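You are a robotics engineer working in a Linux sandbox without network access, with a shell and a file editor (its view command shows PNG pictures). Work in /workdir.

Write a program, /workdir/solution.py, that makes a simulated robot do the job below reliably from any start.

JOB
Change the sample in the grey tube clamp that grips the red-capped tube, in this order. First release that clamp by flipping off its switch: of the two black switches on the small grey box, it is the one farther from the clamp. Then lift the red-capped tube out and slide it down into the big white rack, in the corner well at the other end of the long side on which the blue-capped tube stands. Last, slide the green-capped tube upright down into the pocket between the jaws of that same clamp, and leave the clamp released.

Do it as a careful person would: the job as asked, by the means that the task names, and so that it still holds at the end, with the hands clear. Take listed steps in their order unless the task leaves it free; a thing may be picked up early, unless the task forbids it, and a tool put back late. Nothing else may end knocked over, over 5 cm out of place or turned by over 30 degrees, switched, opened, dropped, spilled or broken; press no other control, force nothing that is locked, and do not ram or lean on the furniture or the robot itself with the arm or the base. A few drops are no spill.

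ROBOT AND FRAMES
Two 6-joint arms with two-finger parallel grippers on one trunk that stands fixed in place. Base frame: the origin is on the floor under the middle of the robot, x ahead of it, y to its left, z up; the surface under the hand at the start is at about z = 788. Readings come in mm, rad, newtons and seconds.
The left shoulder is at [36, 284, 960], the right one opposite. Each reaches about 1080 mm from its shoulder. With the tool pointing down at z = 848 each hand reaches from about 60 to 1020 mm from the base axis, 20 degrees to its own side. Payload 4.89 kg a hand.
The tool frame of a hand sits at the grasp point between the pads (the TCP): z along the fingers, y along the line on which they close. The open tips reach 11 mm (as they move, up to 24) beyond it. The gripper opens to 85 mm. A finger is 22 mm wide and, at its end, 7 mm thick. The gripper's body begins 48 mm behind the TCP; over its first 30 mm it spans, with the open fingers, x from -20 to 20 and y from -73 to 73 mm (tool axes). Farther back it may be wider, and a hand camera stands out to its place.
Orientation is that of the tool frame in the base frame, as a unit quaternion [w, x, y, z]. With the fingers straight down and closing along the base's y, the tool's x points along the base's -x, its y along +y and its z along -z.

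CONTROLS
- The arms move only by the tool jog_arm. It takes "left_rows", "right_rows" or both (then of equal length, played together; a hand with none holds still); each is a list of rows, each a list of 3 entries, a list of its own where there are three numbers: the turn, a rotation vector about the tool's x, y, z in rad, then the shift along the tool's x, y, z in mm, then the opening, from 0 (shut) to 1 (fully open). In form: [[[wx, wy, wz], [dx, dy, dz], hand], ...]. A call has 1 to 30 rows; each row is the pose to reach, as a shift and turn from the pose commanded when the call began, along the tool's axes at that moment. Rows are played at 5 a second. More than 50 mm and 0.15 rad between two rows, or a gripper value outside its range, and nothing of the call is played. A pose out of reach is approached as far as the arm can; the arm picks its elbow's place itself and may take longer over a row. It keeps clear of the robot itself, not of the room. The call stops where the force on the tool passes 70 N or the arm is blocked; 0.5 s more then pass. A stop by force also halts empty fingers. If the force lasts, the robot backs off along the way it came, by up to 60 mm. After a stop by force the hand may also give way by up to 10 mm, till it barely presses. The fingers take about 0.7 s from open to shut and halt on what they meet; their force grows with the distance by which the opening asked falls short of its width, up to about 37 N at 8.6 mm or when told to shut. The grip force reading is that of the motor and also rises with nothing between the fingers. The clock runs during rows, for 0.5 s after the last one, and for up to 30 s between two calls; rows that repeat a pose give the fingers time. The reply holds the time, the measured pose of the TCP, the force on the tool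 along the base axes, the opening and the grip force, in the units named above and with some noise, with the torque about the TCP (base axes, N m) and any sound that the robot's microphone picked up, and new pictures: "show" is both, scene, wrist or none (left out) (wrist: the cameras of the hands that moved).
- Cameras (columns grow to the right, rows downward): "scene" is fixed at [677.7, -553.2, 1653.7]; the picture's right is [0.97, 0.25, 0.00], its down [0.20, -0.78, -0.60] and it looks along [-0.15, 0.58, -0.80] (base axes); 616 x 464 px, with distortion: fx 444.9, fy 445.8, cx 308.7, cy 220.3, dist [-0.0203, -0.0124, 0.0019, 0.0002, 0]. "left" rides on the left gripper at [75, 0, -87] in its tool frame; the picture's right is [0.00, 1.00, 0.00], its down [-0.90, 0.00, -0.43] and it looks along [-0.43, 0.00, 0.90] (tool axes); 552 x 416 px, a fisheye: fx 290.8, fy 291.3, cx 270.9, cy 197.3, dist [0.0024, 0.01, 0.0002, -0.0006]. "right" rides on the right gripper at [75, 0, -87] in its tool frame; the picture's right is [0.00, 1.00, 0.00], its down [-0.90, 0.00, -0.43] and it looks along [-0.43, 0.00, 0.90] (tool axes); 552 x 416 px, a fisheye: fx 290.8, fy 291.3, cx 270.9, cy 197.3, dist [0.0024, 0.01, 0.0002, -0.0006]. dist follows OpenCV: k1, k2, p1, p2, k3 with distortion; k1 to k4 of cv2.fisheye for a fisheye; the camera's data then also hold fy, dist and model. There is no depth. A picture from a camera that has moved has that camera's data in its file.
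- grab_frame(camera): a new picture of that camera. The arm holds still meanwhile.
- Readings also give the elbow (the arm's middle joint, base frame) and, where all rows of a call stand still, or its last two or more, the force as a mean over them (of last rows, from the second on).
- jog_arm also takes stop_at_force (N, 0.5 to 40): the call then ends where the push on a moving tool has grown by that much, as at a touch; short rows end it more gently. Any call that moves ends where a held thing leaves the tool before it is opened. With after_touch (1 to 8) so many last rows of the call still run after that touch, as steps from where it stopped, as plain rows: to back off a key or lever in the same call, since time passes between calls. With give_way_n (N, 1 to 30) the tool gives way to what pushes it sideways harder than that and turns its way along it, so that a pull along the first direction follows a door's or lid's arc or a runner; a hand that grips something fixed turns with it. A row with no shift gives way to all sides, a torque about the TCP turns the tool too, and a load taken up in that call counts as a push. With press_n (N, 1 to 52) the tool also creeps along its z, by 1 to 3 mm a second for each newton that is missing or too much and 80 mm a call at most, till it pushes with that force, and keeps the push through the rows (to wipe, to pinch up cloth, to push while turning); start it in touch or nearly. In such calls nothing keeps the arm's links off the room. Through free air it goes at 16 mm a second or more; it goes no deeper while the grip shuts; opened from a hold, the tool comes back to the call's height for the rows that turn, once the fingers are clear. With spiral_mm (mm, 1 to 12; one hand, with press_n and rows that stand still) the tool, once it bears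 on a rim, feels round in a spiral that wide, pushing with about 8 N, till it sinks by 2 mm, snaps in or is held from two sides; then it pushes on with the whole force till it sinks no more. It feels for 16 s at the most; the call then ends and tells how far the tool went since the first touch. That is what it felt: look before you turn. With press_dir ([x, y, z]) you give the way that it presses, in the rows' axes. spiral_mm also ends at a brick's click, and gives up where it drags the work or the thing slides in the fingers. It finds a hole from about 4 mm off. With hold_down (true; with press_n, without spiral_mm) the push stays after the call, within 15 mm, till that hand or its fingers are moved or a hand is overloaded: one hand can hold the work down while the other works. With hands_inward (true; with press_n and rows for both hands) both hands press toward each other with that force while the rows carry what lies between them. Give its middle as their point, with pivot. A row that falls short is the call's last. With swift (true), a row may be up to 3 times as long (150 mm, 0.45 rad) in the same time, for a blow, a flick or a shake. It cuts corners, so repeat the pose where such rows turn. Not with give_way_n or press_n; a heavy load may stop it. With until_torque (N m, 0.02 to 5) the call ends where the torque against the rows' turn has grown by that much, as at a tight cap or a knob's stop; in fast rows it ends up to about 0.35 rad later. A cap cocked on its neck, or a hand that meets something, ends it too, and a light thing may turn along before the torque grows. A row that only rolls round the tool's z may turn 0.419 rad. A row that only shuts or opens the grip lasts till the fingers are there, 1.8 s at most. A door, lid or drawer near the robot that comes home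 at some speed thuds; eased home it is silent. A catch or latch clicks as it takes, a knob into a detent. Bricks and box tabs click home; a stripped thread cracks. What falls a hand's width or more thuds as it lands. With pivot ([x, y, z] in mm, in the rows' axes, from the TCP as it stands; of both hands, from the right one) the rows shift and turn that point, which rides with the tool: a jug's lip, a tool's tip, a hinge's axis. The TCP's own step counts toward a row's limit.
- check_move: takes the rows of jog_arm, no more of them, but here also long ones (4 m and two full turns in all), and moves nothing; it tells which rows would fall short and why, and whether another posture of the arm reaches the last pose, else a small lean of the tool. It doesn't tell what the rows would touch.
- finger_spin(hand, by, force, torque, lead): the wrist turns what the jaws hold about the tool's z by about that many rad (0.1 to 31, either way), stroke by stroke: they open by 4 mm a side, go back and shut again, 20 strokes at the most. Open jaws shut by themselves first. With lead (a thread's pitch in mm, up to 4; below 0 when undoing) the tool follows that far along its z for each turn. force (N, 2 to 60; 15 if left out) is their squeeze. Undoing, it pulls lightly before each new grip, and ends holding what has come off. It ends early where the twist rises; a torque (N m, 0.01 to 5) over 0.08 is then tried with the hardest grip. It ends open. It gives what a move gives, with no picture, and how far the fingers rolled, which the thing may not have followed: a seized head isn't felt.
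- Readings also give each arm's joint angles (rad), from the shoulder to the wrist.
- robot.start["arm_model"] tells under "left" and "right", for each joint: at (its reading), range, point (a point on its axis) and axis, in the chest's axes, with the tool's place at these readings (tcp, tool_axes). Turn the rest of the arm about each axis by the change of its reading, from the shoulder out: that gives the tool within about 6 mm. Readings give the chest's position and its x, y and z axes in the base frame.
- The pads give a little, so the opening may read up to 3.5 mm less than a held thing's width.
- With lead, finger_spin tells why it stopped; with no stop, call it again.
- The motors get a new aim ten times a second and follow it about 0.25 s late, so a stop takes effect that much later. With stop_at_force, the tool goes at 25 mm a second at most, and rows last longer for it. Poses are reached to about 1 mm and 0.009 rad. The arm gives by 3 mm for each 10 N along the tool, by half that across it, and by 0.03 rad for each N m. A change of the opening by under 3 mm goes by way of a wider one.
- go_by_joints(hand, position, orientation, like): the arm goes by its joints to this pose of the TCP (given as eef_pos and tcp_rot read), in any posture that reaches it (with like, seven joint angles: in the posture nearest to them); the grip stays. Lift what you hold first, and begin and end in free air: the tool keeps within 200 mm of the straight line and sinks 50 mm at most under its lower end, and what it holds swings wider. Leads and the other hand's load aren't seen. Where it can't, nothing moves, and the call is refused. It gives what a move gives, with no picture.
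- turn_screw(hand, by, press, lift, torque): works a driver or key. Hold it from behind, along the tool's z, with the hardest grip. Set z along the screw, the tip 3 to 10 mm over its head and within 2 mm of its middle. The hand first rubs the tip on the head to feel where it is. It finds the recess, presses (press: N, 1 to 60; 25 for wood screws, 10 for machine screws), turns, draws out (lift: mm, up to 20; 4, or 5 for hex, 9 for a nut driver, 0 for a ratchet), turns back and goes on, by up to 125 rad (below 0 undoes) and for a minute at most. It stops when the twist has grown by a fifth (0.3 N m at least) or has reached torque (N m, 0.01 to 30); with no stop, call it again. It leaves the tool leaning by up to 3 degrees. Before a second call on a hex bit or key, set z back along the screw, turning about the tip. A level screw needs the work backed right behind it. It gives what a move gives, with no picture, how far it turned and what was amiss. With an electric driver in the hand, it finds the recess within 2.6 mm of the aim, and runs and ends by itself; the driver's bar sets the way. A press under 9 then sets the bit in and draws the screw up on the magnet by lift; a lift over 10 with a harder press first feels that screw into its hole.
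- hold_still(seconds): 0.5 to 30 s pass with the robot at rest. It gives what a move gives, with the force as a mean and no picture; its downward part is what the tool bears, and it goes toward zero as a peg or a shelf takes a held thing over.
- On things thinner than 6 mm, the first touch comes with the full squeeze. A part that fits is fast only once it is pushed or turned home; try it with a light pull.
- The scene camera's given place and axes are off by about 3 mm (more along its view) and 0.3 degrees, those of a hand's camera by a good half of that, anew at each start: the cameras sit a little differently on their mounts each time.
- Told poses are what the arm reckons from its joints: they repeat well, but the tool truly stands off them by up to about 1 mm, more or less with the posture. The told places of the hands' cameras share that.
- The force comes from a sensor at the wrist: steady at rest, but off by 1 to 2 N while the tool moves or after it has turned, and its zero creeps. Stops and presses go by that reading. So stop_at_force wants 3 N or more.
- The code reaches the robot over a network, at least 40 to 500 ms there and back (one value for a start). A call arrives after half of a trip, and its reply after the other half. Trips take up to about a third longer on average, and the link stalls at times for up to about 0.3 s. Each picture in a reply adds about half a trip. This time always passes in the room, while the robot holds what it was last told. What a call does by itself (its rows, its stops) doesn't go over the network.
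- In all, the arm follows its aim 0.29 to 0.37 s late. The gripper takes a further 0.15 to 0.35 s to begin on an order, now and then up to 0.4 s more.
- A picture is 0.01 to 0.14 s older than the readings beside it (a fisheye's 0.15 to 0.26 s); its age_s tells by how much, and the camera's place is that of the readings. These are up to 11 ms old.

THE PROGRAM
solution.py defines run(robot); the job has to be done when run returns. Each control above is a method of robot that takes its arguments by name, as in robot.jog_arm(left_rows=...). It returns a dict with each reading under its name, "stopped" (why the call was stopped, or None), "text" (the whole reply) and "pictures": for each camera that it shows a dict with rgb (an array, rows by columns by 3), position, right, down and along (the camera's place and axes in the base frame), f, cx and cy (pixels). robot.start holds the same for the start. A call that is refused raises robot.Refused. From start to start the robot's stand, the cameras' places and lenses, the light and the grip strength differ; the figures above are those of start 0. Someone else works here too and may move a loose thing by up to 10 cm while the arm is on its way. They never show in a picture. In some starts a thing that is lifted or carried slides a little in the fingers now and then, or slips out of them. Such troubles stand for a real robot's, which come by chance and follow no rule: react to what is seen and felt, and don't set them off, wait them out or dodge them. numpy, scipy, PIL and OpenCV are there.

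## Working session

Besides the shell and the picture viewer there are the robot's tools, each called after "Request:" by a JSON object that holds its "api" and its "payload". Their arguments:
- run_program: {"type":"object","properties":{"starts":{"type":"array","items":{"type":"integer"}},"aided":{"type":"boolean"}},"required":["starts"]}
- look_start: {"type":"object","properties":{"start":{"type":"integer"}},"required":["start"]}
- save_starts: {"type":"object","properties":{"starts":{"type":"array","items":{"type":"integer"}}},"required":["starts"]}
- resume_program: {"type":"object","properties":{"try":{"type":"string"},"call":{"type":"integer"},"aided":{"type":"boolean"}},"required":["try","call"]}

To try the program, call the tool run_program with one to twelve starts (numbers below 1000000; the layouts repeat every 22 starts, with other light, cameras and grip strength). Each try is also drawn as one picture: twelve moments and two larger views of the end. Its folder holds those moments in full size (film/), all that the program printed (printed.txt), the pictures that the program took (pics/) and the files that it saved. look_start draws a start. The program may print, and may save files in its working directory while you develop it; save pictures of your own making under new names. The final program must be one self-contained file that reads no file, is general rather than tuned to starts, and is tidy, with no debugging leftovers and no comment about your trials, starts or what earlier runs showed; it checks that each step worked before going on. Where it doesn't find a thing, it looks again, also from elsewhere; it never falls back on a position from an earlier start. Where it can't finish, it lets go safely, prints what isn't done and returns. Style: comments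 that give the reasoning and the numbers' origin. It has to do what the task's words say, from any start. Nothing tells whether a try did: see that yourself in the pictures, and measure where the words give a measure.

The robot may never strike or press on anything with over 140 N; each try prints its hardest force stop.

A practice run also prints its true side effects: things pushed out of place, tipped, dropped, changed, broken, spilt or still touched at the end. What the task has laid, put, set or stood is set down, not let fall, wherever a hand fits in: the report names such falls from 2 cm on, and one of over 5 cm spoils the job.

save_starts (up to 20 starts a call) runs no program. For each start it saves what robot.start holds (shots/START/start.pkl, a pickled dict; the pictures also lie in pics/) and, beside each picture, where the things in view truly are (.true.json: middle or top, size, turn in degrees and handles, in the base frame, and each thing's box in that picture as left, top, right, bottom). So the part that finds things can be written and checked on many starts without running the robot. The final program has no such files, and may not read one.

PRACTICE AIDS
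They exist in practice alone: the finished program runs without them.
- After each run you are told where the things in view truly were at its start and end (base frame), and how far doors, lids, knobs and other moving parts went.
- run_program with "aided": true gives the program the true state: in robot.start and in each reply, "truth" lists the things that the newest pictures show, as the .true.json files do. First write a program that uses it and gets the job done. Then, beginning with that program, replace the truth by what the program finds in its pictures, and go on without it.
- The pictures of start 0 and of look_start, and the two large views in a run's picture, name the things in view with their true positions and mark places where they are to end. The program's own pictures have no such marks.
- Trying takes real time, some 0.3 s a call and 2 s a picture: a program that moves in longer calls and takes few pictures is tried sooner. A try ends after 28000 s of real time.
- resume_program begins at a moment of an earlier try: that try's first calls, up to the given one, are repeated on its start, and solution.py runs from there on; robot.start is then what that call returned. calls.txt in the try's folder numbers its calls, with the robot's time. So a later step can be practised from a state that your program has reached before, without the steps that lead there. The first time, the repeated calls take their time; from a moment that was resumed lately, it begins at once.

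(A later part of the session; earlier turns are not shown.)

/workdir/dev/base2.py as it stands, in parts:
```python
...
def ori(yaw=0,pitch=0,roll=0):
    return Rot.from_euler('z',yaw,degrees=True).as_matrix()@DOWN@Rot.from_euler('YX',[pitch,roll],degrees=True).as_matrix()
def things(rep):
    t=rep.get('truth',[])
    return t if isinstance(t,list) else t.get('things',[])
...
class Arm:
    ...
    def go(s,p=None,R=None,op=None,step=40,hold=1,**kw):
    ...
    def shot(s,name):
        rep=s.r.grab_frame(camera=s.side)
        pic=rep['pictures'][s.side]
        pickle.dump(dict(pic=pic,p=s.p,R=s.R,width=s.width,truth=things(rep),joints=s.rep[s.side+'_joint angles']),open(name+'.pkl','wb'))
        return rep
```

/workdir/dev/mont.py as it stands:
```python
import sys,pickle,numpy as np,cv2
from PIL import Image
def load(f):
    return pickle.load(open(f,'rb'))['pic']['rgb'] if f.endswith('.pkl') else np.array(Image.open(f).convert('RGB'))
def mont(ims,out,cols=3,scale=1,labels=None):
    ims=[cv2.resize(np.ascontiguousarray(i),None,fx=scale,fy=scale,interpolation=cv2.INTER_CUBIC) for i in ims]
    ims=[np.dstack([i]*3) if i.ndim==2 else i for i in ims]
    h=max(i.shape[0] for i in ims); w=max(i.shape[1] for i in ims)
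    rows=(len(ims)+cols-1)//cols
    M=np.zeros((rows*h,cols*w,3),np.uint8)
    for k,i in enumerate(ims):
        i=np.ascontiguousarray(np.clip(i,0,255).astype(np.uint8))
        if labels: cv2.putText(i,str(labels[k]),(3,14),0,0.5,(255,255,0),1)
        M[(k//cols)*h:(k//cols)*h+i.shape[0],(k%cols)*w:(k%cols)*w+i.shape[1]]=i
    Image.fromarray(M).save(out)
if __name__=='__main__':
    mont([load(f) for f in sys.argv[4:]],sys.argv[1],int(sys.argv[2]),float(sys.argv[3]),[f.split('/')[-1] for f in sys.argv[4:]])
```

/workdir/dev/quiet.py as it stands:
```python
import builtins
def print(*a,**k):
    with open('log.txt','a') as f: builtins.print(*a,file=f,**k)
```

```bash
cd /workdir; grep -n "aim" runs/007_start9/log.txt | cut -c1-110 | sed -n '14,22p'; sed -n '26,36p' runs/007_start9/calls.txt
cat dev/quiet.py dev/base2.py > solution.py; cat >> solution.py <<'E'
def tube(rep,A):
    c=[t for t in things(rep) if t['name']=='sample tube']; k=[t for t in things(rep) if t['name']=='tube cap']
    t=min(c,key=lambda t:np.linalg.norm(np.array(t['centre'])-A.p)); k=min(k,key=lambda t:np.linalg.norm(np.array(t['centre'])-A.p))
    print('        tube',t['centre'],'cap',k['centre'],t['tilt'],'tq',A.rep['right_ft_torque'])
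def run(robot):
    L=Arm(robot,'left'); A=Arm(robot,'right'); A.open=0
    A.go([600,-150,930],ori(),hold=2)
    L.go([600,80,1000],ori(-90,-45),op=1,hold=2)
    L.go([600,-60,900],ori(-90,-45),op=1,hold=2); L.shot('l0')
    L.go([600,80,1000],ori(-90,-45),op=1,hold=2)
    L.go([500,250,1050],ori(),op=1,hold=2)
    for name,dst in [('well',np.array([732.3,-233,0])),('pocket',np.array([738,-312,0]))]:
        A.go(dst+[0,0,925]); A.shot(name)
        for off in [(2,0),(3.5,0),(5,0),(-2,0),(-3.5,0),(-5,0),(0,2),(0,3.5),(0,-2),(0,-3.5),(0,-5)]:
            print('#',name,off)
            A.go(dst+[off[0],off[1],920],hold=2)
            tube(A.go(dst+[off[0],off[1],866],step=3,stop_at_force=4),A)
            A.go(dst+[off[0],off[1],920],step=10)
E
```

```text
15:right t 37.9 aim [ 798. -312.  900.] err [-0.2  0.1  0. ] [-0.004  0.     0.   ] F [-0.1 -0.3  0. ] w 38.8 
17:right t 39.7 aim [ 738. -312.  895.] err [0.1 0.7 0. ] [-0.004  0.     0.   ] F [0.2 0.2 0. ] w 38.8 0.1 []
19:right t 42.0 aim [ 737. -311.  870.] err [ 0.6  0.5 -0.1] [-0.004  0.     0.   ] F [-0.3  0.3  0.1] w 38.8 
20:right t 44.0 aim [ 737. -311.  870.] err [0.6 0.5 0. ] [-0.004  0.     0.   ] F [-0.4  0.3 -0.2] w 18.8 27.
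22:right t 46.7 aim [ 737. -311.  925.] err [-0.1  0.5 -0.5] [-0.004  0.     0.   ] F [-0.5  0.6 -0.3] w 18.8 
24:right t 48.5 aim [ 732. -233.  925.] err [0.3 0.4 0.3] [-0.004  0.     0.   ] F [-0.6  0.2  0. ] w 18.8 27.
27:right t 50.3 aim [ 732. -233.  920.] err [0.2 0.1 0.3] [-0.004  0.     0.   ] F [ 0.   0.6 -0.3] w 18.8 27.
29:right t 54.9 aim [ 732. -233.  866.] err [0.8 0.4 5.1] [-0.004  0.     0.   ] F [-0.2 -0.5  1.4] w 18.8 27.
32:right t 56.7 aim [ 732.  -233.   871.1] err [0.8 0.4 0.1] [-0.004  0.     0.   ] F [-0.2  0.1  0.2] w 38.8 
26 42.0 s jog_arm
27 44.0 s jog_arm
28 44.2 s grab_frame
29 46.7 s jog_arm
30 48.5 s jog_arm
31 48.7 s grab_frame
32 50.3 s jog_arm
33 54.9 s jog_arm
34 55.1 s grab_frame
35 56.7 s jog_arm
36 58.1 s jog_arm
```

Request:
{"api": "resume_program", "payload": {"try": "runs/007_start9", "call": 30, "aided": true}}

```text
start 9: the program ran to its end; ended at 193 s after 76 calls; force stops 0; side effects: tube/cap is still touched; picture: runs/008_start9/film.png
truly, at the start (base frame, mm): tube clamp switch middle [561.0, 211.0, 824.0], turned to 24.0 degrees (shut 0.0, open 24.0); sample tube middle [737.0, -312.0, 837.0], turned -108.0 degrees; rack well A12 top [732.0, -233.0, 805.0], turned -90.0 degrees; sample tube middle [803.0, -115.0, 833.0], turned -90.0 degrees; tube clamp pocket top [738.0, -312.0, 804.0], turned -90.0 degrees; tube cap middle [737.0, -312.0, 861.0], turned -108.0 degrees; clamp jaw middle [749.0, -300.0, 837.0], slid to 4.6 (shut 0.0, open 7.0); clamp jaw middle [749.0, -323.0, 837.0], slid to 4.5 (shut 0.0, open 7.0); side clamp switch middle [559.0, 169.0, 824.0], turned to -0.0 degrees (shut 0.0, open 24.0); warmer switch middle [632.0, 295.0, 837.0], turned to -0.0 degrees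 (shut 0.0, open 24.0); tube cap middle [803.0, -115.0, 857.0], turned -90.0 degrees; narrow tube rack middle [700.0, -31.0, 820.0], turned -90.0 degrees; warmer dial middle [633.0, 349.0, 845.0], turned to -0.0 degrees (shut 0.0, open 180.0); fresh tip middle [730.0, -529.0, 878.0], turned -90.0 degrees; fresh tip middle [739.0, -529.0, 878.0], turned -90.0 degrees; fresh tip middle [730.0, -538.0, 878.0], turned -90.0 degrees
truly, at the end (base frame, mm): sample tube middle [738.0, -316.0, 882.0], turned -108.0 degrees; rack well A12 top [732.0, -233.0, 805.0], turned -90.0 degrees; sample tube middle [803.0, -115.0, 833.0], turned -90.0 degrees; tube clamp pocket top [738.0, -312.0, 804.0], turned -90.0 degrees; tube cap middle [738.0, -316.0, 905.0], turned -108.0 degrees; clamp jaw middle [749.0, -327.0, 837.0], slid to -0.0 (shut 0.0, open 7.0); clamp jaw middle [749.0, -296.0, 837.0], slid to -0.0 (shut 0.0, open 7.0); large well block middle [761.0, -440.0, 808.0], turned -90.0 degrees; side clamp lead middle [905.0, -351.0, 806.0]; fresh tip middle [739.0, -529.0, 878.0], turned -90.0 degrees; fresh tip middle [730.0, -529.0, 878.0], turned -90.0 degrees; fresh tip middle [748.0, -529.0, 878.0], turned -90.0 degrees; fresh tip middle [757.0, -529.0, 878.0], turned -90.0 degrees; fresh tip middle [766.0, -529.0, 878.0], turned -90.0 degrees; tube cap middle [803.0, -115.0, 857.0], turned -90.0 degrees; fresh tip middle [775.0, -529.0, 878.0], turned -90.0 degrees
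truly, parts that move: tube clamp switch turns from 0 (shut) to 24 (open) degrees: 24 at the start, -0 to 24 on the way, -0 at the end; clamp jaw slides from 0 (shut) to 7 (open) mm: 4.6 at the start, -0 to 4.6 on the way, -0 at the end; side clamp switch turns from 0 (shut) to 24 (open) degrees: -0 at the start, -0 to -0 on the way, -0 at the end; warmer switch turns from 0 (shut) to 24 (open) degrees: -0 at the start, -0 to -0 on the way, -0 at the end; warmer dial turns from 0 (shut) to 180 (open) degrees: -0 at the start, -0 to -0 on the way, -0 at the end; side clamp jaw slides from 0 (shut) to 7 (open) mm: -0 at the start, -0 to -0 on the way, -0 at the end
```

```bash
cd /workdir; R=$(ls -d runs/008*); echo $R; grep -A3 "^#" $R/log.txt | grep -v "920\.\|^--" | sed 's/right t.*err//; s/\["stopped.*//; s/\] \[[^]]*\] F/] F/' | tr -s ' ' | paste - - - ; python3 - <<E
import sys; sys.path.insert(0,'dev')
from mont import *
a=load('$R/l0.pkl'); b=load('$R/well.pkl'); c=load('$R/pocket.pkl')
mont([a[120:380,150:400],b[80:340,150:400],c[80:340,150:400]],'dev/a.png',3,2.4)
E
```

```text
runs/008_start9
# well (2, 0)	 [-0.4 -0.2 39.4] F [ 0. -0.2 1.1] w 18.8 27.7 	 tube [734.0, -233.0, 868.0] cap [734.0, -232.0, 891.0] 2 tq [0.04, 0.04, 0.0]
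# well (3.5, 0)	 [-0.1 -0.3 39.9] F [0. 0.4 1.2] w 18.8 27.9 	 tube [735.0, -233.0, 868.0] cap [735.0, -232.0, 892.0] 2 tq [-0.03, -0.01, 0.01]
# well (5, 0)	 [-0.1 -0.2 39.8] F [0.1 0.1 1.3] w 18.8 27.7 	 tube [737.0, -233.0, 868.0] cap [737.0, -232.0, 892.0] 2 tq [0.01, 0.03, 0.01]
# well (-2, 0)	 [ 0. -0.7 39.9] F [-0.6 0.1 1. ] w 18.8 27.6 	 tube [730.0, -233.0, 868.0] cap [730.0, -233.0, 892.0] 2 tq [-0.01, -0.06, 0.02]
# well (-3.5, 0)	 [ 0.4 0.1 39.7] F [ 0.1 -0.1 1.1] w 18.8 28.3 	 tube [729.0, -232.0, 868.0] cap [729.0, -232.0, 892.0] 1 tq [0.02, -0.02, 0.0]
# well (-5, 0)	 [-0.1 0.1 39.8] F [0. 0.3 0.8] w 18.8 28.0 	 tube [727.0, -232.0, 868.0] cap [727.0, -232.0, 892.0] 1 tq [-0.03, 0.0, 0.02]
# well (0, 2)	 [-0.3 -0.7 40.1] F [ 0.1 -0.2 1.4] w 18.8 27.9 	 tube [732.0, -231.0, 868.0] cap [732.0, -230.0, 892.0] 1 tq [0.05, 0.01, 0.02]
# well (0, 3.5)	 [-0.6 0.1 40. ] F [0. 0.4 1.1] w 18.8 28.0 	 tube [731.0, -229.0, 868.0] cap [731.0, -228.0, 892.0] 1 tq [-0.03, 0.01, -0.01]
# well (0, -2)	 [-0.1 0.1 39.8] F [0.3 0. 1.3] w 18.8 27.9 	 tube [732.0, -234.0, 868.0] cap [732.0, -234.0, 891.0] 1 tq [0.01, 0.02, 0.0]
# well (0, -3.5)	 [-0.2 -0.4 39.7] F [-0.4 -0.2 1.5] w 18.8 27.1 	 tube [732.0, -236.0, 868.0] cap [732.0, -236.0, 891.0] 1 tq [0.03, -0.04, -0.01]
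# well (0, -5)	 [-0.1 -0.1 39.7] F [-0.3 -0.1 0.9] w 18.8 27.1 	 tube [732.0, -237.0, 868.0] cap [732.0, -237.0, 891.0] 1 tq [0.02, -0.06, 0.01]
# pocket (2, 0)	 [-0.4 -0.2 18.2] F [ 0.2 -0.3 1.3] w 18.3 27.6 	 tube [739.0, -311.0, 846.0] cap [739.0, -311.0, 870.0] 1 tq [0.05, 0.04, 0.01]
# pocket (3.5, 0)	 [-0.5 0. 21.9] F [0.2 0. 1.2] w 18.3 27.8 	 tube [741.0, -311.0, 850.0] cap [741.0, -311.0, 874.0] 1 tq [0.02, 0.0, 0.02]
# pocket (5, 0)	 [ 0.3 0. 21.9] F [-0.2 0.1 0.7] w 18.3 28.0 	 tube [743.0, -311.0, 850.0] cap [743.0, -311.0, 874.0] 1 tq [-0.01, -0.05, 0.02]
# pocket (-2, 0)	 [-0.1 -0.4 21.7] F [-0.6 0.3 1.3] w 18.3 27.6 	 tube [736.0, -312.0, 850.0] cap [736.0, -311.0, 873.0] 1 tq [-0.04, -0.09, 0.02]
# pocket (-3.5, 0)	 [ 0.3 -0.5 21.8] F [0.3 0.3 1.5] w 18.3 28.0 	 tube [734.0, -312.0, 850.0] cap [734.0, -311.0, 874.0] 1 tq [-0.01, 0.02, 0.01]
# pocket (-5, 0)	 [ 0.1 -0.5 21.9] F [-0.2 -0.1 1.7] w 18.3 28.0 	 tube [733.0, -312.0, 850.0] cap [733.0, -311.0, 874.0] 1 tq [0.02, -0.01, 0.02]
# pocket (0, 2)	 [-0.1 -0.1 21.9] F [0.6 0.3 1.8] w 18.3 27.1 	 tube [738.0, -309.0, 850.0] cap [738.0, -309.0, 874.0] 1 tq [-0.03, 0.09, 0.01]
# pocket (0, 3.5)	 [-0.1 -0.3 21.8] F [ 0.6 -0.1 1.6] w 18.3 27.9 	 tube [738.0, -308.0, 850.0] cap [738.0, -308.0, 874.0] 1 tq [0.02, 0.08, 0.03]
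# pocket (0, -2)	 [0.4 0.3 4. ] F [ 0.3 -0.3 1.8] w 18.3 27.6 	 tube [738.0, -313.0, 832.0] cap [738.0, -313.0, 856.0] 1 tq [0.07, 0.02, 0.02]
# pocket (0, -3.5)	 [ 0.2 -0.3 21.6] F [0. 0. 1.6] w 18.3 27.8 	 tube [738.0, -315.0, 850.0] cap [738.0, -315.0, 873.0] 1 tq [0.01, 0.0, 0.02]
# pocket (0, -5)	 [ 0.4 0.2 21.8] F [0. 0.2 1.5] w 18.3 28.1 	 tube [738.0, -316.0, 850.0] cap [738.0, -316.0, 873.0] 1 tq [-0.02, -0.01, 0.01]
```

View /workdir/dev/a.png

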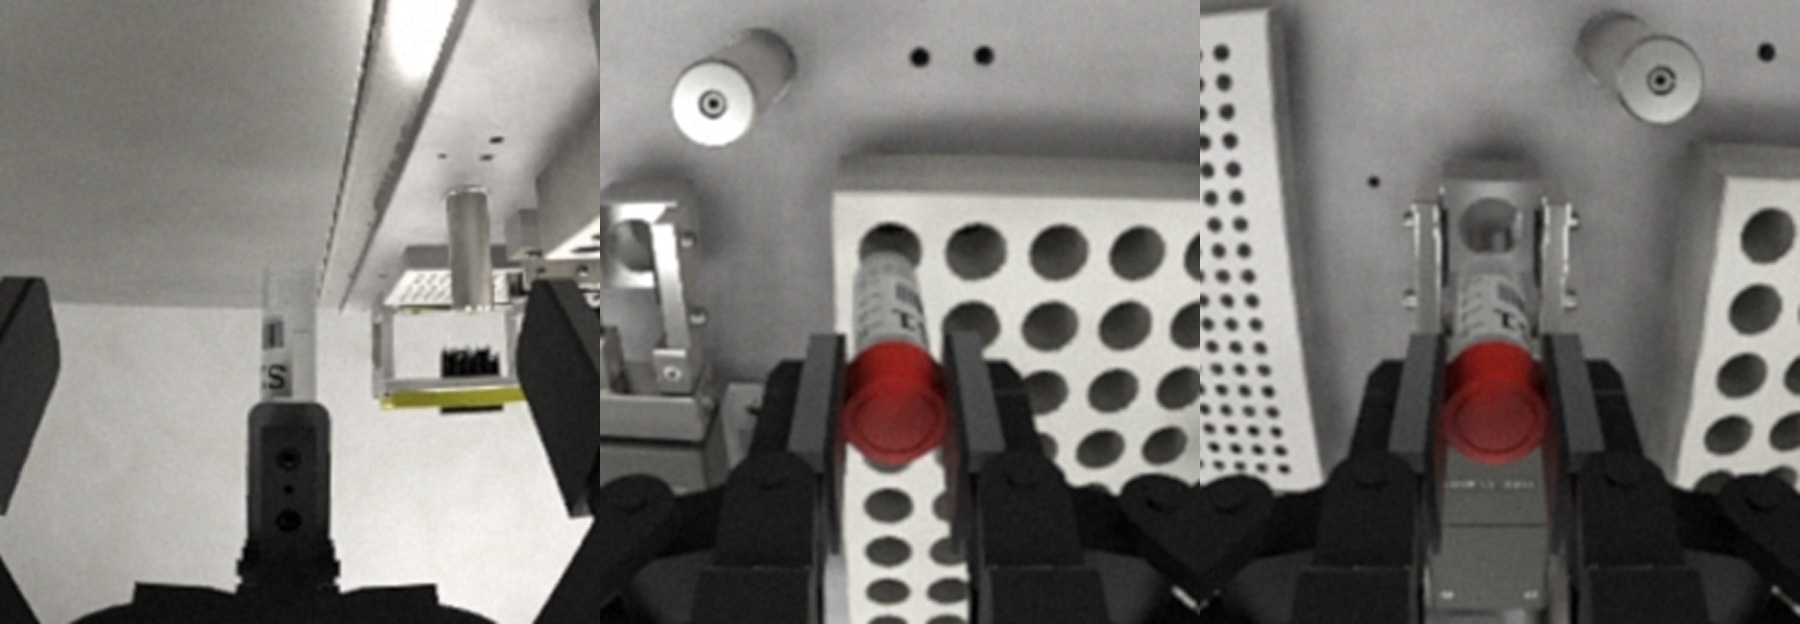

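```bash
cd /workdir
cat > dev/p_1cam.py <<'E'
import cv2
import numpy as np
from scipy import ndimage
from scipy.optimize import least_squares
from scipy.spatial import cKDTree
from scipy.spatial.transform import Rotation

BENCH_Z = 788.0
RACK_Z = BENCH_Z + 52.0
PITCH = 23.5
WELL_R = 8.6
COLUMNS, ROWS = 12, 8
UP = np.array([0.0, 0.0, 1.0])


def turn(rotvec):
    return Rotation.from_rotvec(rotvec).as_matrix()


def unit(v):
    return v / np.linalg.norm(v, axis=-1, keepdims=True)


def sample(image, pixels):
    """Bilinear values of a one-channel image at pixels (..., 2)."""
    return ndimage.map_coordinates(image, [pixels[..., 1], pixels[..., 0]], order=1, mode="nearest")


class View:
    """A picture with its camera. `mount` is the correction of the camera's told place:
    a shift and a rotation vector, both in the camera's own axes."""

    def __init__(self, picture, mount=None):
        self.rgb = np.asarray(picture["rgb"], np.float32)
        self.grey = self.rgb.mean(axis=2)
        self.told_origin = np.asarray(picture["position"], float)
        axes = np.column_stack([picture["right"], picture["down"], picture["along"]])
        self.told_axes = Rotation.from_matrix(axes).as_matrix()
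        self.focal = np.array([picture["f"], picture.get("fy", picture["f"])], float)
        self.centre = np.array([picture["cx"], picture["cy"]], float)
        self.dist = np.asarray(picture.get("dist", np.zeros(5)), float)
        self.fisheye = picture.get("model") == "fisheye"
        self.set_mount(np.zeros(6) if mount is None else mount)

    def set_mount(self, mount):
        self.origin = self.told_origin + self.told_axes @ mount[:3]
        self.axes = self.told_axes @ turn(mount[3:])

    def _fisheye_gain(self, angle):
        return 1 + sum(k * angle ** (2 * i + 2) for i, k in enumerate(self.dist[:4]))

    def _distort(self, flat):
        k1, k2, p1, p2, k3 = self.dist
        x, y = flat[..., 0], flat[..., 1]
        r2 = np.minimum(x * x + y * y, 1.5)  # the polynomial folds back outside the picture
        gain = 1 + r2 * (k1 + r2 * (k2 + r2 * k3))
        return np.stack([x * gain + 2 * p1 * x * y + p2 * (r2 + 2 * x * x),
                         y * gain + 2 * p2 * x * y + p1 * (r2 + 2 * y * y)], axis=-1)

    def project(self, points):
        local = (np.asarray(points, float) - self.origin) @ self.axes
        if self.fisheye:
            side = np.linalg.norm(local[..., :2], axis=-1, keepdims=True) + 1e-9
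            angle = np.arctan2(side, local[..., 2:])
            flat = local[..., :2] / side * angle * self._fisheye_gain(np.minimum(angle, 1.5))
        else:
            flat = self._distort(local[..., :2] / np.maximum(local[..., 2:], 1.0))
        return flat * self.focal + self.centre

    def rays(self, pixels):
        """Unit directions (base frame) through pixels."""
        seen = (np.asarray(pixels, float) - self.centre) / self.focal
        if self.fisheye:
            side = np.linalg.norm(seen, axis=-1, keepdims=True) + 1e-9
            angle = side
            for _ in range(6):
                angle = side / self._fisheye_gain(angle)
            local = np.concatenate([seen / side * np.sin(angle), np.cos(angle)], axis=-1)
        else:
            flat = seen
            for _ in range(6):
                flat = flat + seen - self._distort(flat)
            local = unit(np.concatenate([flat, np.ones_like(flat[..., :1])], axis=-1))
        return local @ self.axes.T

    def on_level(self, pixels, z):
        """Where the rays through pixels meet the level plane at height z."""
        rays = self.rays(pixels)
        return self.origin + rays * (z - self.origin[2]) / np.minimum(rays[..., 2:], -1e-3)

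    def inside(self, pixels, margin=2):
        size = np.array(self.grey.shape[::-1])
        return np.all((pixels >= margin) & (pixels <= size - 1 - margin), axis=-1)

    def plan(self, middle, half, step):
        """The picture redrawn to scale on the level plane through `middle`.
        Gives the grey values and each one's place; rows run along x, columns along y."""
        x, y = (np.arange(-h, h + step / 2, step) for h in half)
        places = np.stack(np.broadcast_arrays(x[:, None], y[None, :], 0.0), axis=-1) + middle
        pixels = self.project(places)
        return np.where(self.inside(pixels), sample(self.grey, pixels), 0).astype(np.float32), places
E
cat > dev/p_2rack.py <<'E'


def match(plan, template):
    """Normalised correlation of a template, at its middle, with each place of a plan.
    Places with next to no contrast score nothing."""
    rows, cols = template.shape
    padded = cv2.copyMakeBorder(plan, rows // 2, rows // 2, cols // 2, cols // 2, cv2.BORDER_REPLICATE)
    score = cv2.matchTemplate(padded, template, cv2.TM_CCOEFF_NORMED)
    spread = cv2.blur(plan * plan, (cols, rows)) - cv2.blur(plan, (cols, rows)) ** 2
    return np.where(spread > 25, score, 0)


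def well_lattice(view, middle, half):
    """The largest group of dark, well-sized discs that lie on a square lattice of the rack's pitch.
    Gives their places and their whole-number lattice indices."""
    step = 1.0
    plan, places = view.plan(middle, half, step)
    span = np.arange(-12, 13) * step
    disc = np.clip(np.hypot(*np.meshgrid(span, span)) - WELL_R + 0.5, 0, 1).astype(np.float32)
    score = match(plan, disc)
    spots = places[(score > 0.6) & (score == ndimage.maximum_filter(score, 15))]
    tree = cKDTree(spots[:, :2])
    pairs = tree.query_pairs(1.15 * PITCH, output_type="ndarray")
    if len(pairs) == 0:
        return np.zeros((0, 3)), np.zeros((0, 2), int)
    links = spots[pairs[:, 1], :2] - spots[pairs[:, 0], :2]
    yaw = np.angle(np.exp(4j * np.arctan2(links[:, 1], links[:, 0])).sum()) / 4
    axes = turn(yaw * UP)[:2, :2] * np.median(np.linalg.norm(links, axis=1))
    best, taken = {}, set()
    for seed in range(len(spots)):
        if seed in taken:
            continue
        group, queue = {seed: np.zeros(2, int)}, [seed]
        while queue:
            here = queue.pop()
            for move in np.array([[1, 0], [-1, 0], [0, 1], [0, -1]]):
                miss, there = tree.query(spots[here, :2] + axes @ move)
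                if miss < 3.5 and there not in group:
                    group[there] = group[here] + move
                    queue.append(there)
        taken.update(group)
        best = max(best, group, key=len)
    return spots[list(best)], np.array(list(best.values()))


class Rack:
    """The rack's top face: the middle of its wells, and axes with x along its long side."""

    ALL = np.array([(column, row) for column in range(COLUMNS) for row in range(ROWS)])

    def __init__(self, middle, axes):
        self.middle, self.axes = middle, axes

    def well(self, index):
        offset = (np.asarray(index) - [(COLUMNS - 1) / 2, (ROWS - 1) / 2]) * PITCH
        return self.middle + offset @ self.axes[:, :2].T

    def nearest_well(self, point):
        misses = np.linalg.norm((self.well(self.ALL) - point)[:, :2], axis=1)
        return self.ALL[misses.argmin()], misses.min()

    def moved(self, change):
        return Rack(self.middle + change[:3], turn(change[3:]) @ self.axes)


def find_rack(view, near):
    """The rack, if the picture shows enough of it to count its wells from edge to edge."""
    spots, index = well_lattice(view, near, (230, 230))
    if len(spots) < 60:
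        return None
    best = None
    for swap in (False, True):  # the long side may run along either lattice axis
        turned = np.column_stack([index[:, 1], -index[:, 0]]) if swap else index
        low, high = turned.min(axis=0), turned.max(axis=0)
        for column in range(low[0], high[0] - COLUMNS + 2):
            for row in range(low[1], high[1] - ROWS + 2):
                own = turned - [column, row]
                keep = np.all((own >= 0) & (own < [COLUMNS, ROWS]), axis=1)
                if best is None or keep.sum() > len(best[0]):
                    best = own[keep], spots[keep]
    if best is None:
        return None
    index, spots = best
    edges = [index[:, 0] == 0, index[:, 0] == COLUMNS - 1, index[:, 1] == 0, index[:, 1] == ROWS - 1]
    if min(edge.sum() for edge in edges) < 3:
        return None
    model = Rack(np.zeros(3), np.eye(3)).well(index)
    a, b = ((p - p.mean(axis=0)) @ [1, 1j, 0] for p in (model, spots))
    axes = turn(np.angle(np.vdot(a, b)) * UP)
    return Rack(spots.mean(axis=0) - axes @ model.mean(axis=0), axes)


def well_centres(view, rack):
    """Indices and pixels of the centres of those wells whose rims are plainly seen within
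    about 3 mm of where `rack` has them. A rim is the steepest rise from dark to white."""
    angles = np.linspace(0, 2 * np.pi, 32, endpoint=False)
    spokes = np.column_stack([np.cos(angles), np.sin(angles)])
    design = np.column_stack([spokes, np.ones(len(spokes))])
    outward = spokes @ rack.axes[:, :2].T
    found, pixels = [], []
    for index in Rack.ALL:
        centre = rack.well(index)
        sight = centre - view.origin
        if -sight[2] < 0.55 * np.linalg.norm(sight):  # too slanted for a sharp rim
            continue
        for reach in (4.0, 2.0):
            radii = WELL_R + np.arange(-reach, reach + 0.01, 0.1)
            spoke_pixels = view.project(centre + outward[:, None] * radii[:, None])
            values = sample(view.grey, spoke_pixels)
            rise = ndimage.gaussian_filter1d(values, 5, axis=1, order=1, mode="nearest")
            rim = radii[rise.argmax(axis=1)]
            weights = np.ones(len(rim))
            for _ in range(4):
                circle = np.linalg.lstsq(design * weights[:, None], rim * weights, rcond=None)[0]
                misses = design @ circle - rim
                weights = 1 / np.sqrt(1 + (misses / 0.3) ** 2)
            centre = centre + rack.axes[:, :2] @ circle[:2]
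        contrast = np.percentile(values[:, -1] - values[:, 0], 10)
        if (view.inside(spoke_pixels).all() and contrast > 15 and abs(circle[2] - WELL_R) < 0.7
                and np.percentile(np.abs(misses), 90) < 0.5):
            found.append(index)
            pixels.append(view.project(centre))
    return np.array(found, int).reshape(-1, 2), np.array(pixels).reshape(-1, 2)


def fit_rack(view, rack):
    """The rack's pose refined in one picture, or None if its wells are not where expected."""
    for _ in range(2):
        index, pixels = well_centres(view, rack)
        if len(index) < 10:
            return None
        fit = least_squares(lambda change: (view.project(rack.moved(change).well(index)) - pixels).ravel(),
                            np.zeros(6), loss="soft_l1", f_scale=0.3, x_scale=[1, 1, 1, 0.01, 0.01, 0.01])
        rack = rack.moved(fit.x)
    rack.dbg = (len(index), np.sqrt(np.mean(fit.fun ** 2)))
    return rack if np.median(np.abs(fit.fun)) < 0.5 else None


def calibrate_mount(views, racks):
    """The camera's true place on the hand, from pictures of the rack taken while only the wrist rolls:
    the right mount is the one with which the rack stays put. Gives it with the misfit in pixels."""
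    seen = [well_centres(view, rack) for view, rack in zip(views, racks)]

    def misses(values):
        rack, parts = racks[0].moved(values[6:]), []
        for view, (index, pixels) in zip(views, seen):
            view.set_mount(values[:6])
            parts.append((view.project(rack.well(index)) - pixels).ravel())
        return np.concatenate(parts + [values[:3] / 2.0, values[3:6] / 0.003])

    fit = least_squares(misses, np.zeros(12), loss="soft_l1", f_scale=0.5, x_scale=([1] * 3 + [0.01] * 3) * 2)
    misses(fit.x)
    return fit.x[:6], np.sqrt(np.mean(fit.fun ** 2))
E
cat > dev/t_rack.py <<'E'
import pickle,glob,time,sys
exec(open('dev/p_1cam.py').read()+open('dev/p_2rack.py').read())
np.set_printoptions(precision=2,suppress=True,linewidth=200)
M={}
for d in sorted(glob.glob('runs/007_start*')):
    K={n:pickle.load(open(f'{d}/{n}.pkl','rb')) for n in ['o0','o1','o2','ct','r0','r2','g0','gt','o3']}
    pk=np.array([t for t in K['o0']['truth'] if t['name']=='tube clamp pocket'][0]['top'])
    t0=time.time()
    V=[View(K[n]['pic']) for n in ['o0','o1','o2']]
    r=find_rack(V[0],np.array([770,-100,RACK_Z]))
    r=fit_rack(V[0],r)
    R=[fit_rack(v,r) for v in V]
    if any(x is None for x in R): print(d,'fail',R); continue
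    m,e=calibrate_mount(V,R); M[d]=m
    print(d[-7:],[(x.dbg[0],round(float(x.dbg[1]),2)) for x in R],'mount',V[0].told_axes@m[:3],np.degrees(m[3:]),'e %.2f'%e,'t %.1f'%(time.time()-t0))
    r=fit_rack(V[0],r); idx,_=r.nearest_well(pk+[-6,79,0])
    o=[]
    for n in K:
        x=fit_rack(View(K[n]['pic'],m),r)
        if n in('o0','o1','r0','r2','g0'): o.append(f'{n} {x.well(idx)-pk-[-5.6,79,36]} {x.dbg[0]}' if x else n+' none')
    print('    ',' '.join(o), np.degrees(r.axes[:2,2]))
pickle.dump(M,open('dev/mounts.pkl','wb'))
E
python3 dev/t_rack.py
```

```text
start10 [(88, 0.09), (77, 0.09), (76, 0.09)] mount [0.39 0.2  0.  ] [-0.25  0.12  0.04] e 0.14 t 1.9
     o0 [ 0.59  0.37 -0.51] 88 o1 [ 0.69  0.39 -0.47] 77 r0 [ 0.38  0.73 -1.43] 19 r2 [ 0.3   0.5  -0.61] 39 g0 [ 0.59  0.64 -0.6 ] 65 [0.04 0.12]
start11 [(89, 0.09), (79, 0.1), (76, 0.08)] mount [-0.55 -0.44  0.02] [0.   0.02 0.01] e 0.13 t 1.9
     o0 [ 0.22 -0.05  4.04] 89 o1 [ 0.15 -0.14  4.47] 79 r0 [0.08 0.44 4.45] 18 r2 [ 0.09 -0.23  4.36] 38 g0 [0.39 0.07 4.4 ] 66 [ 0.15 -0.03]
start12 [(88, 0.09), (77, 0.08), (76, 0.08)] mount [1.24 0.37 0.21] [-0.1   0.05  0.02] e 0.12 t 1.9
     o0 [ 0.01  0.26 -1.26] 88 o1 [-0.06  0.1  -1.12] 77 r0 [ 0.56  0.06 -1.48] 18 r2 [ 0.19 -0.07 -1.37] 39 g0 [-0.07  0.21 -1.26] 64 [0.02 0.06]
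start13 [(89, 0.08), (78, 0.08), (76, 0.08)] mount [-0.9   0.76 -0.07] [-0.15  0.06  0.02] e 0.14 t 1.5
     o0 [ 0.8   0.05 -0.53] 89 o1 [ 0.8  -0.1  -0.08] 78 r0 [ 0.93 -0.39 -0.22] 19 r2 [ 0.71 -0.31  0.03] 38 g0 [ 0.85 -0.01 -0.28] 65 [-0.02 -0.  ]
_start4 [(88, 0.09), (77, 0.08), (76, 0.08)] mount [0.68 1.64 0.08] [-0.09  0.06  0.02] e 0.15 t 1.5
     o0 [-0.58  0.46  0.53] 88 o1 [-0.68  0.27  0.5 ] 77 r0 [-0.4   0.51  0.54] 19 r2 [-0.74  0.62  0.82] 38 g0 [-0.65  0.51  0.35] 65 [ 0.06 -0.05]
_start5 [(91, 0.09), (78, 0.09), (78, 0.08)] mount [-1.75  3.63 -0.33] [-0.01  0.06  0.01] e 0.14 t 1.3
     o0 [ 0.59  0.88 -1.84] 91 o1 [ 0.48  0.79 -1.63] 78 r0 [ 0.55  1.19 -1.66] 19 r2 [ 0.16  0.72 -1.3 ] 39 g0 [ 0.49  0.92 -1.72] 65 [-0.09 -0.  ]
_start6 [(89, 0.09), (77, 0.08), (76, 0.08)] mount [ 0.56 -0.13  0.03] [-0.18 -0.    0.  ] e 0.18 t 1.3
     o0 [-1.11  1.62 -0.68] 89 o1 [-0.8   1.59 -0.77] 77 r0 [-0.09  1.08 -0.89] 18 r2 [-0.3   1.08 -0.71] 38 g0 [-0.82  1.39 -0.96] 64 [ 0.05 -0.06]
_start7 [(90, 0.09), (78, 0.08), (76, 0.08)] mount [-0.58  0.15 -0.  ] [0.02 0.01 0.01] e 0.15 t 1.6
     o0 [-0.33  0.   -3.29] 90 o1 [-0.62 -0.17 -2.74] 78 r0 [-0.09  0.07 -3.27] 20 r2 [-0.23 -0.54 -3.19] 39 g0 [-0.4   0.07 -3.11] 65 [ 0.2  -0.06]
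_start8 [(87, 0.08), (77, 0.09), (77, 0.08)] mount [2.22 3.09 0.49] [0.03 0.03 0.  ] e 0.14 t 1.2
     o0 [-0.78  0.4   3.26] 87 o1 [-0.79  0.23  3.4 ] 77 r0 [-1.25  0.7   3.05] 19 r2 [-1.01  0.67  3.14] 38 g0 [-0.72  0.54  3.43] 65 [-0.01  0.02]
_start9 [(89, 0.09), (78, 0.08), (76, 0.08)] mount [ 0.61 -0.54  0.02] [-0.25  0.1   0.04] e 0.16 t 1.3
     o0 [ 0.57 -0.67 -0.79] 89 o1 [ 0.62 -0.83 -0.85] 78 r0 [ 1.4  -1.   -1.68] 18 r2 [ 0.87 -1.24 -1.03] 40 g0 [ 0.65 -0.61 -0.91] 65 [-0.04  0.27]
```

```bash
cd /workdir; cat > dev/t_col.py <<'E'
import pickle,glob,time,sys
sys.path.insert(0,'dev'); from mont import mont
exec(open('dev/p_1cam.py').read())
np.set_printoptions(precision=0,suppress=True,linewidth=200)
M=pickle.load(open('dev/mounts.pkl','rb'))
ims=[]
for d in sorted(glob.glob('runs/007_start*')):
    K={n:pickle.load(open(f'{d}/{n}.pkl','rb')) for n in ['o0','ct','r2','g2','sw0','sw1','sw2']}
    pk=np.array([t for t in K['o0']['truth'] if t['name']=='tube clamp pocket'][0]['top'])
    def col(n,p):
        v=View(K[n]['pic'],M[d]); u=np.round(v.project(p)).astype(int); return v.rgb[u[1]-2:u[1]+3,u[0]-2:u[0]+3].mean((0,1))
    print(d[-7:],col('ct',pk+[0,0,62]),col('r2',K['r2']['p']-[0,0,9]),col('o0',pk+[65,197,59]),col('g2',K['g2']['p']-[0,0,8]),col('o0',pk+[-6,338,59]),col('o0',pk+[30,162,36]))
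    if len(ims)<6:
      for n in ['sw0','sw1','sw2']:
        pl,_=View(K[n]['pic']).plan(np.array([pk[0]-178,pk[1]+502,824]),(45,60),0.25)
        pl=np.dstack([pl]*3); pl[20::40,:,0]=200; pl[:,::40,0]=200
        ims.append(pl)
mont(ims,'dev/a.png',3,1)
E
python3 dev/t_col.py
```

```text
start10 [193.  47.  43.] [100.  40.  40.] [ 44. 129.  68.] [33. 65. 43.] [ 56. 107. 218.] [187. 192. 192.]
start11 [219.  49.  42.] [127.  38.  36.] [ 48. 134.  66.] [38. 74. 44.] [ 52.  95. 184.] [196. 190. 181.]
start12 [212.  46.  41.] [93. 34. 33.] [ 46. 128.  66.] [33. 61. 40.] [ 49.  93. 188.] [190. 187. 184.]
start13 [213.  47.  42.] [110.  45.  46.] [ 41. 121.  62.] [39. 67. 47.] [ 42.  83. 177.] [187. 184. 184.]
_start4 [215.  49.  43.] [102.  40.  40.] [ 44. 123.  63.] [37. 63. 43.] [ 49.  92. 187.] [186. 183. 180.]
_start5 [214.  52.  47.] [110.  44.  44.] [ 44. 127.  65.] [40. 69. 47.] [ 49.  92. 185.] [181. 182. 179.]
_start6 [209.  50.  41.] [113.  49.  46.] [ 44. 124.  60.] [46. 76. 51.] [ 41.  86. 171.] [182. 179. 167.]
_start7 [215.  50.  41.] [104.  43.  39.] [ 42. 116.  55.] [37. 63. 39.] [ 49.  88. 165.] [177. 171. 157.]
_start8 [198.  41.  34.] [102.  31.  28.] [ 46. 124.  60.] [33. 61. 36.] [ 53.  91. 176.] [189. 179. 168.]
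_start9 [217.  49.  41.] [102.  40.  37.] [ 49. 136.  68.] [42. 72. 49.] [ 51.  97. 193.] [202. 199. 191.]
```

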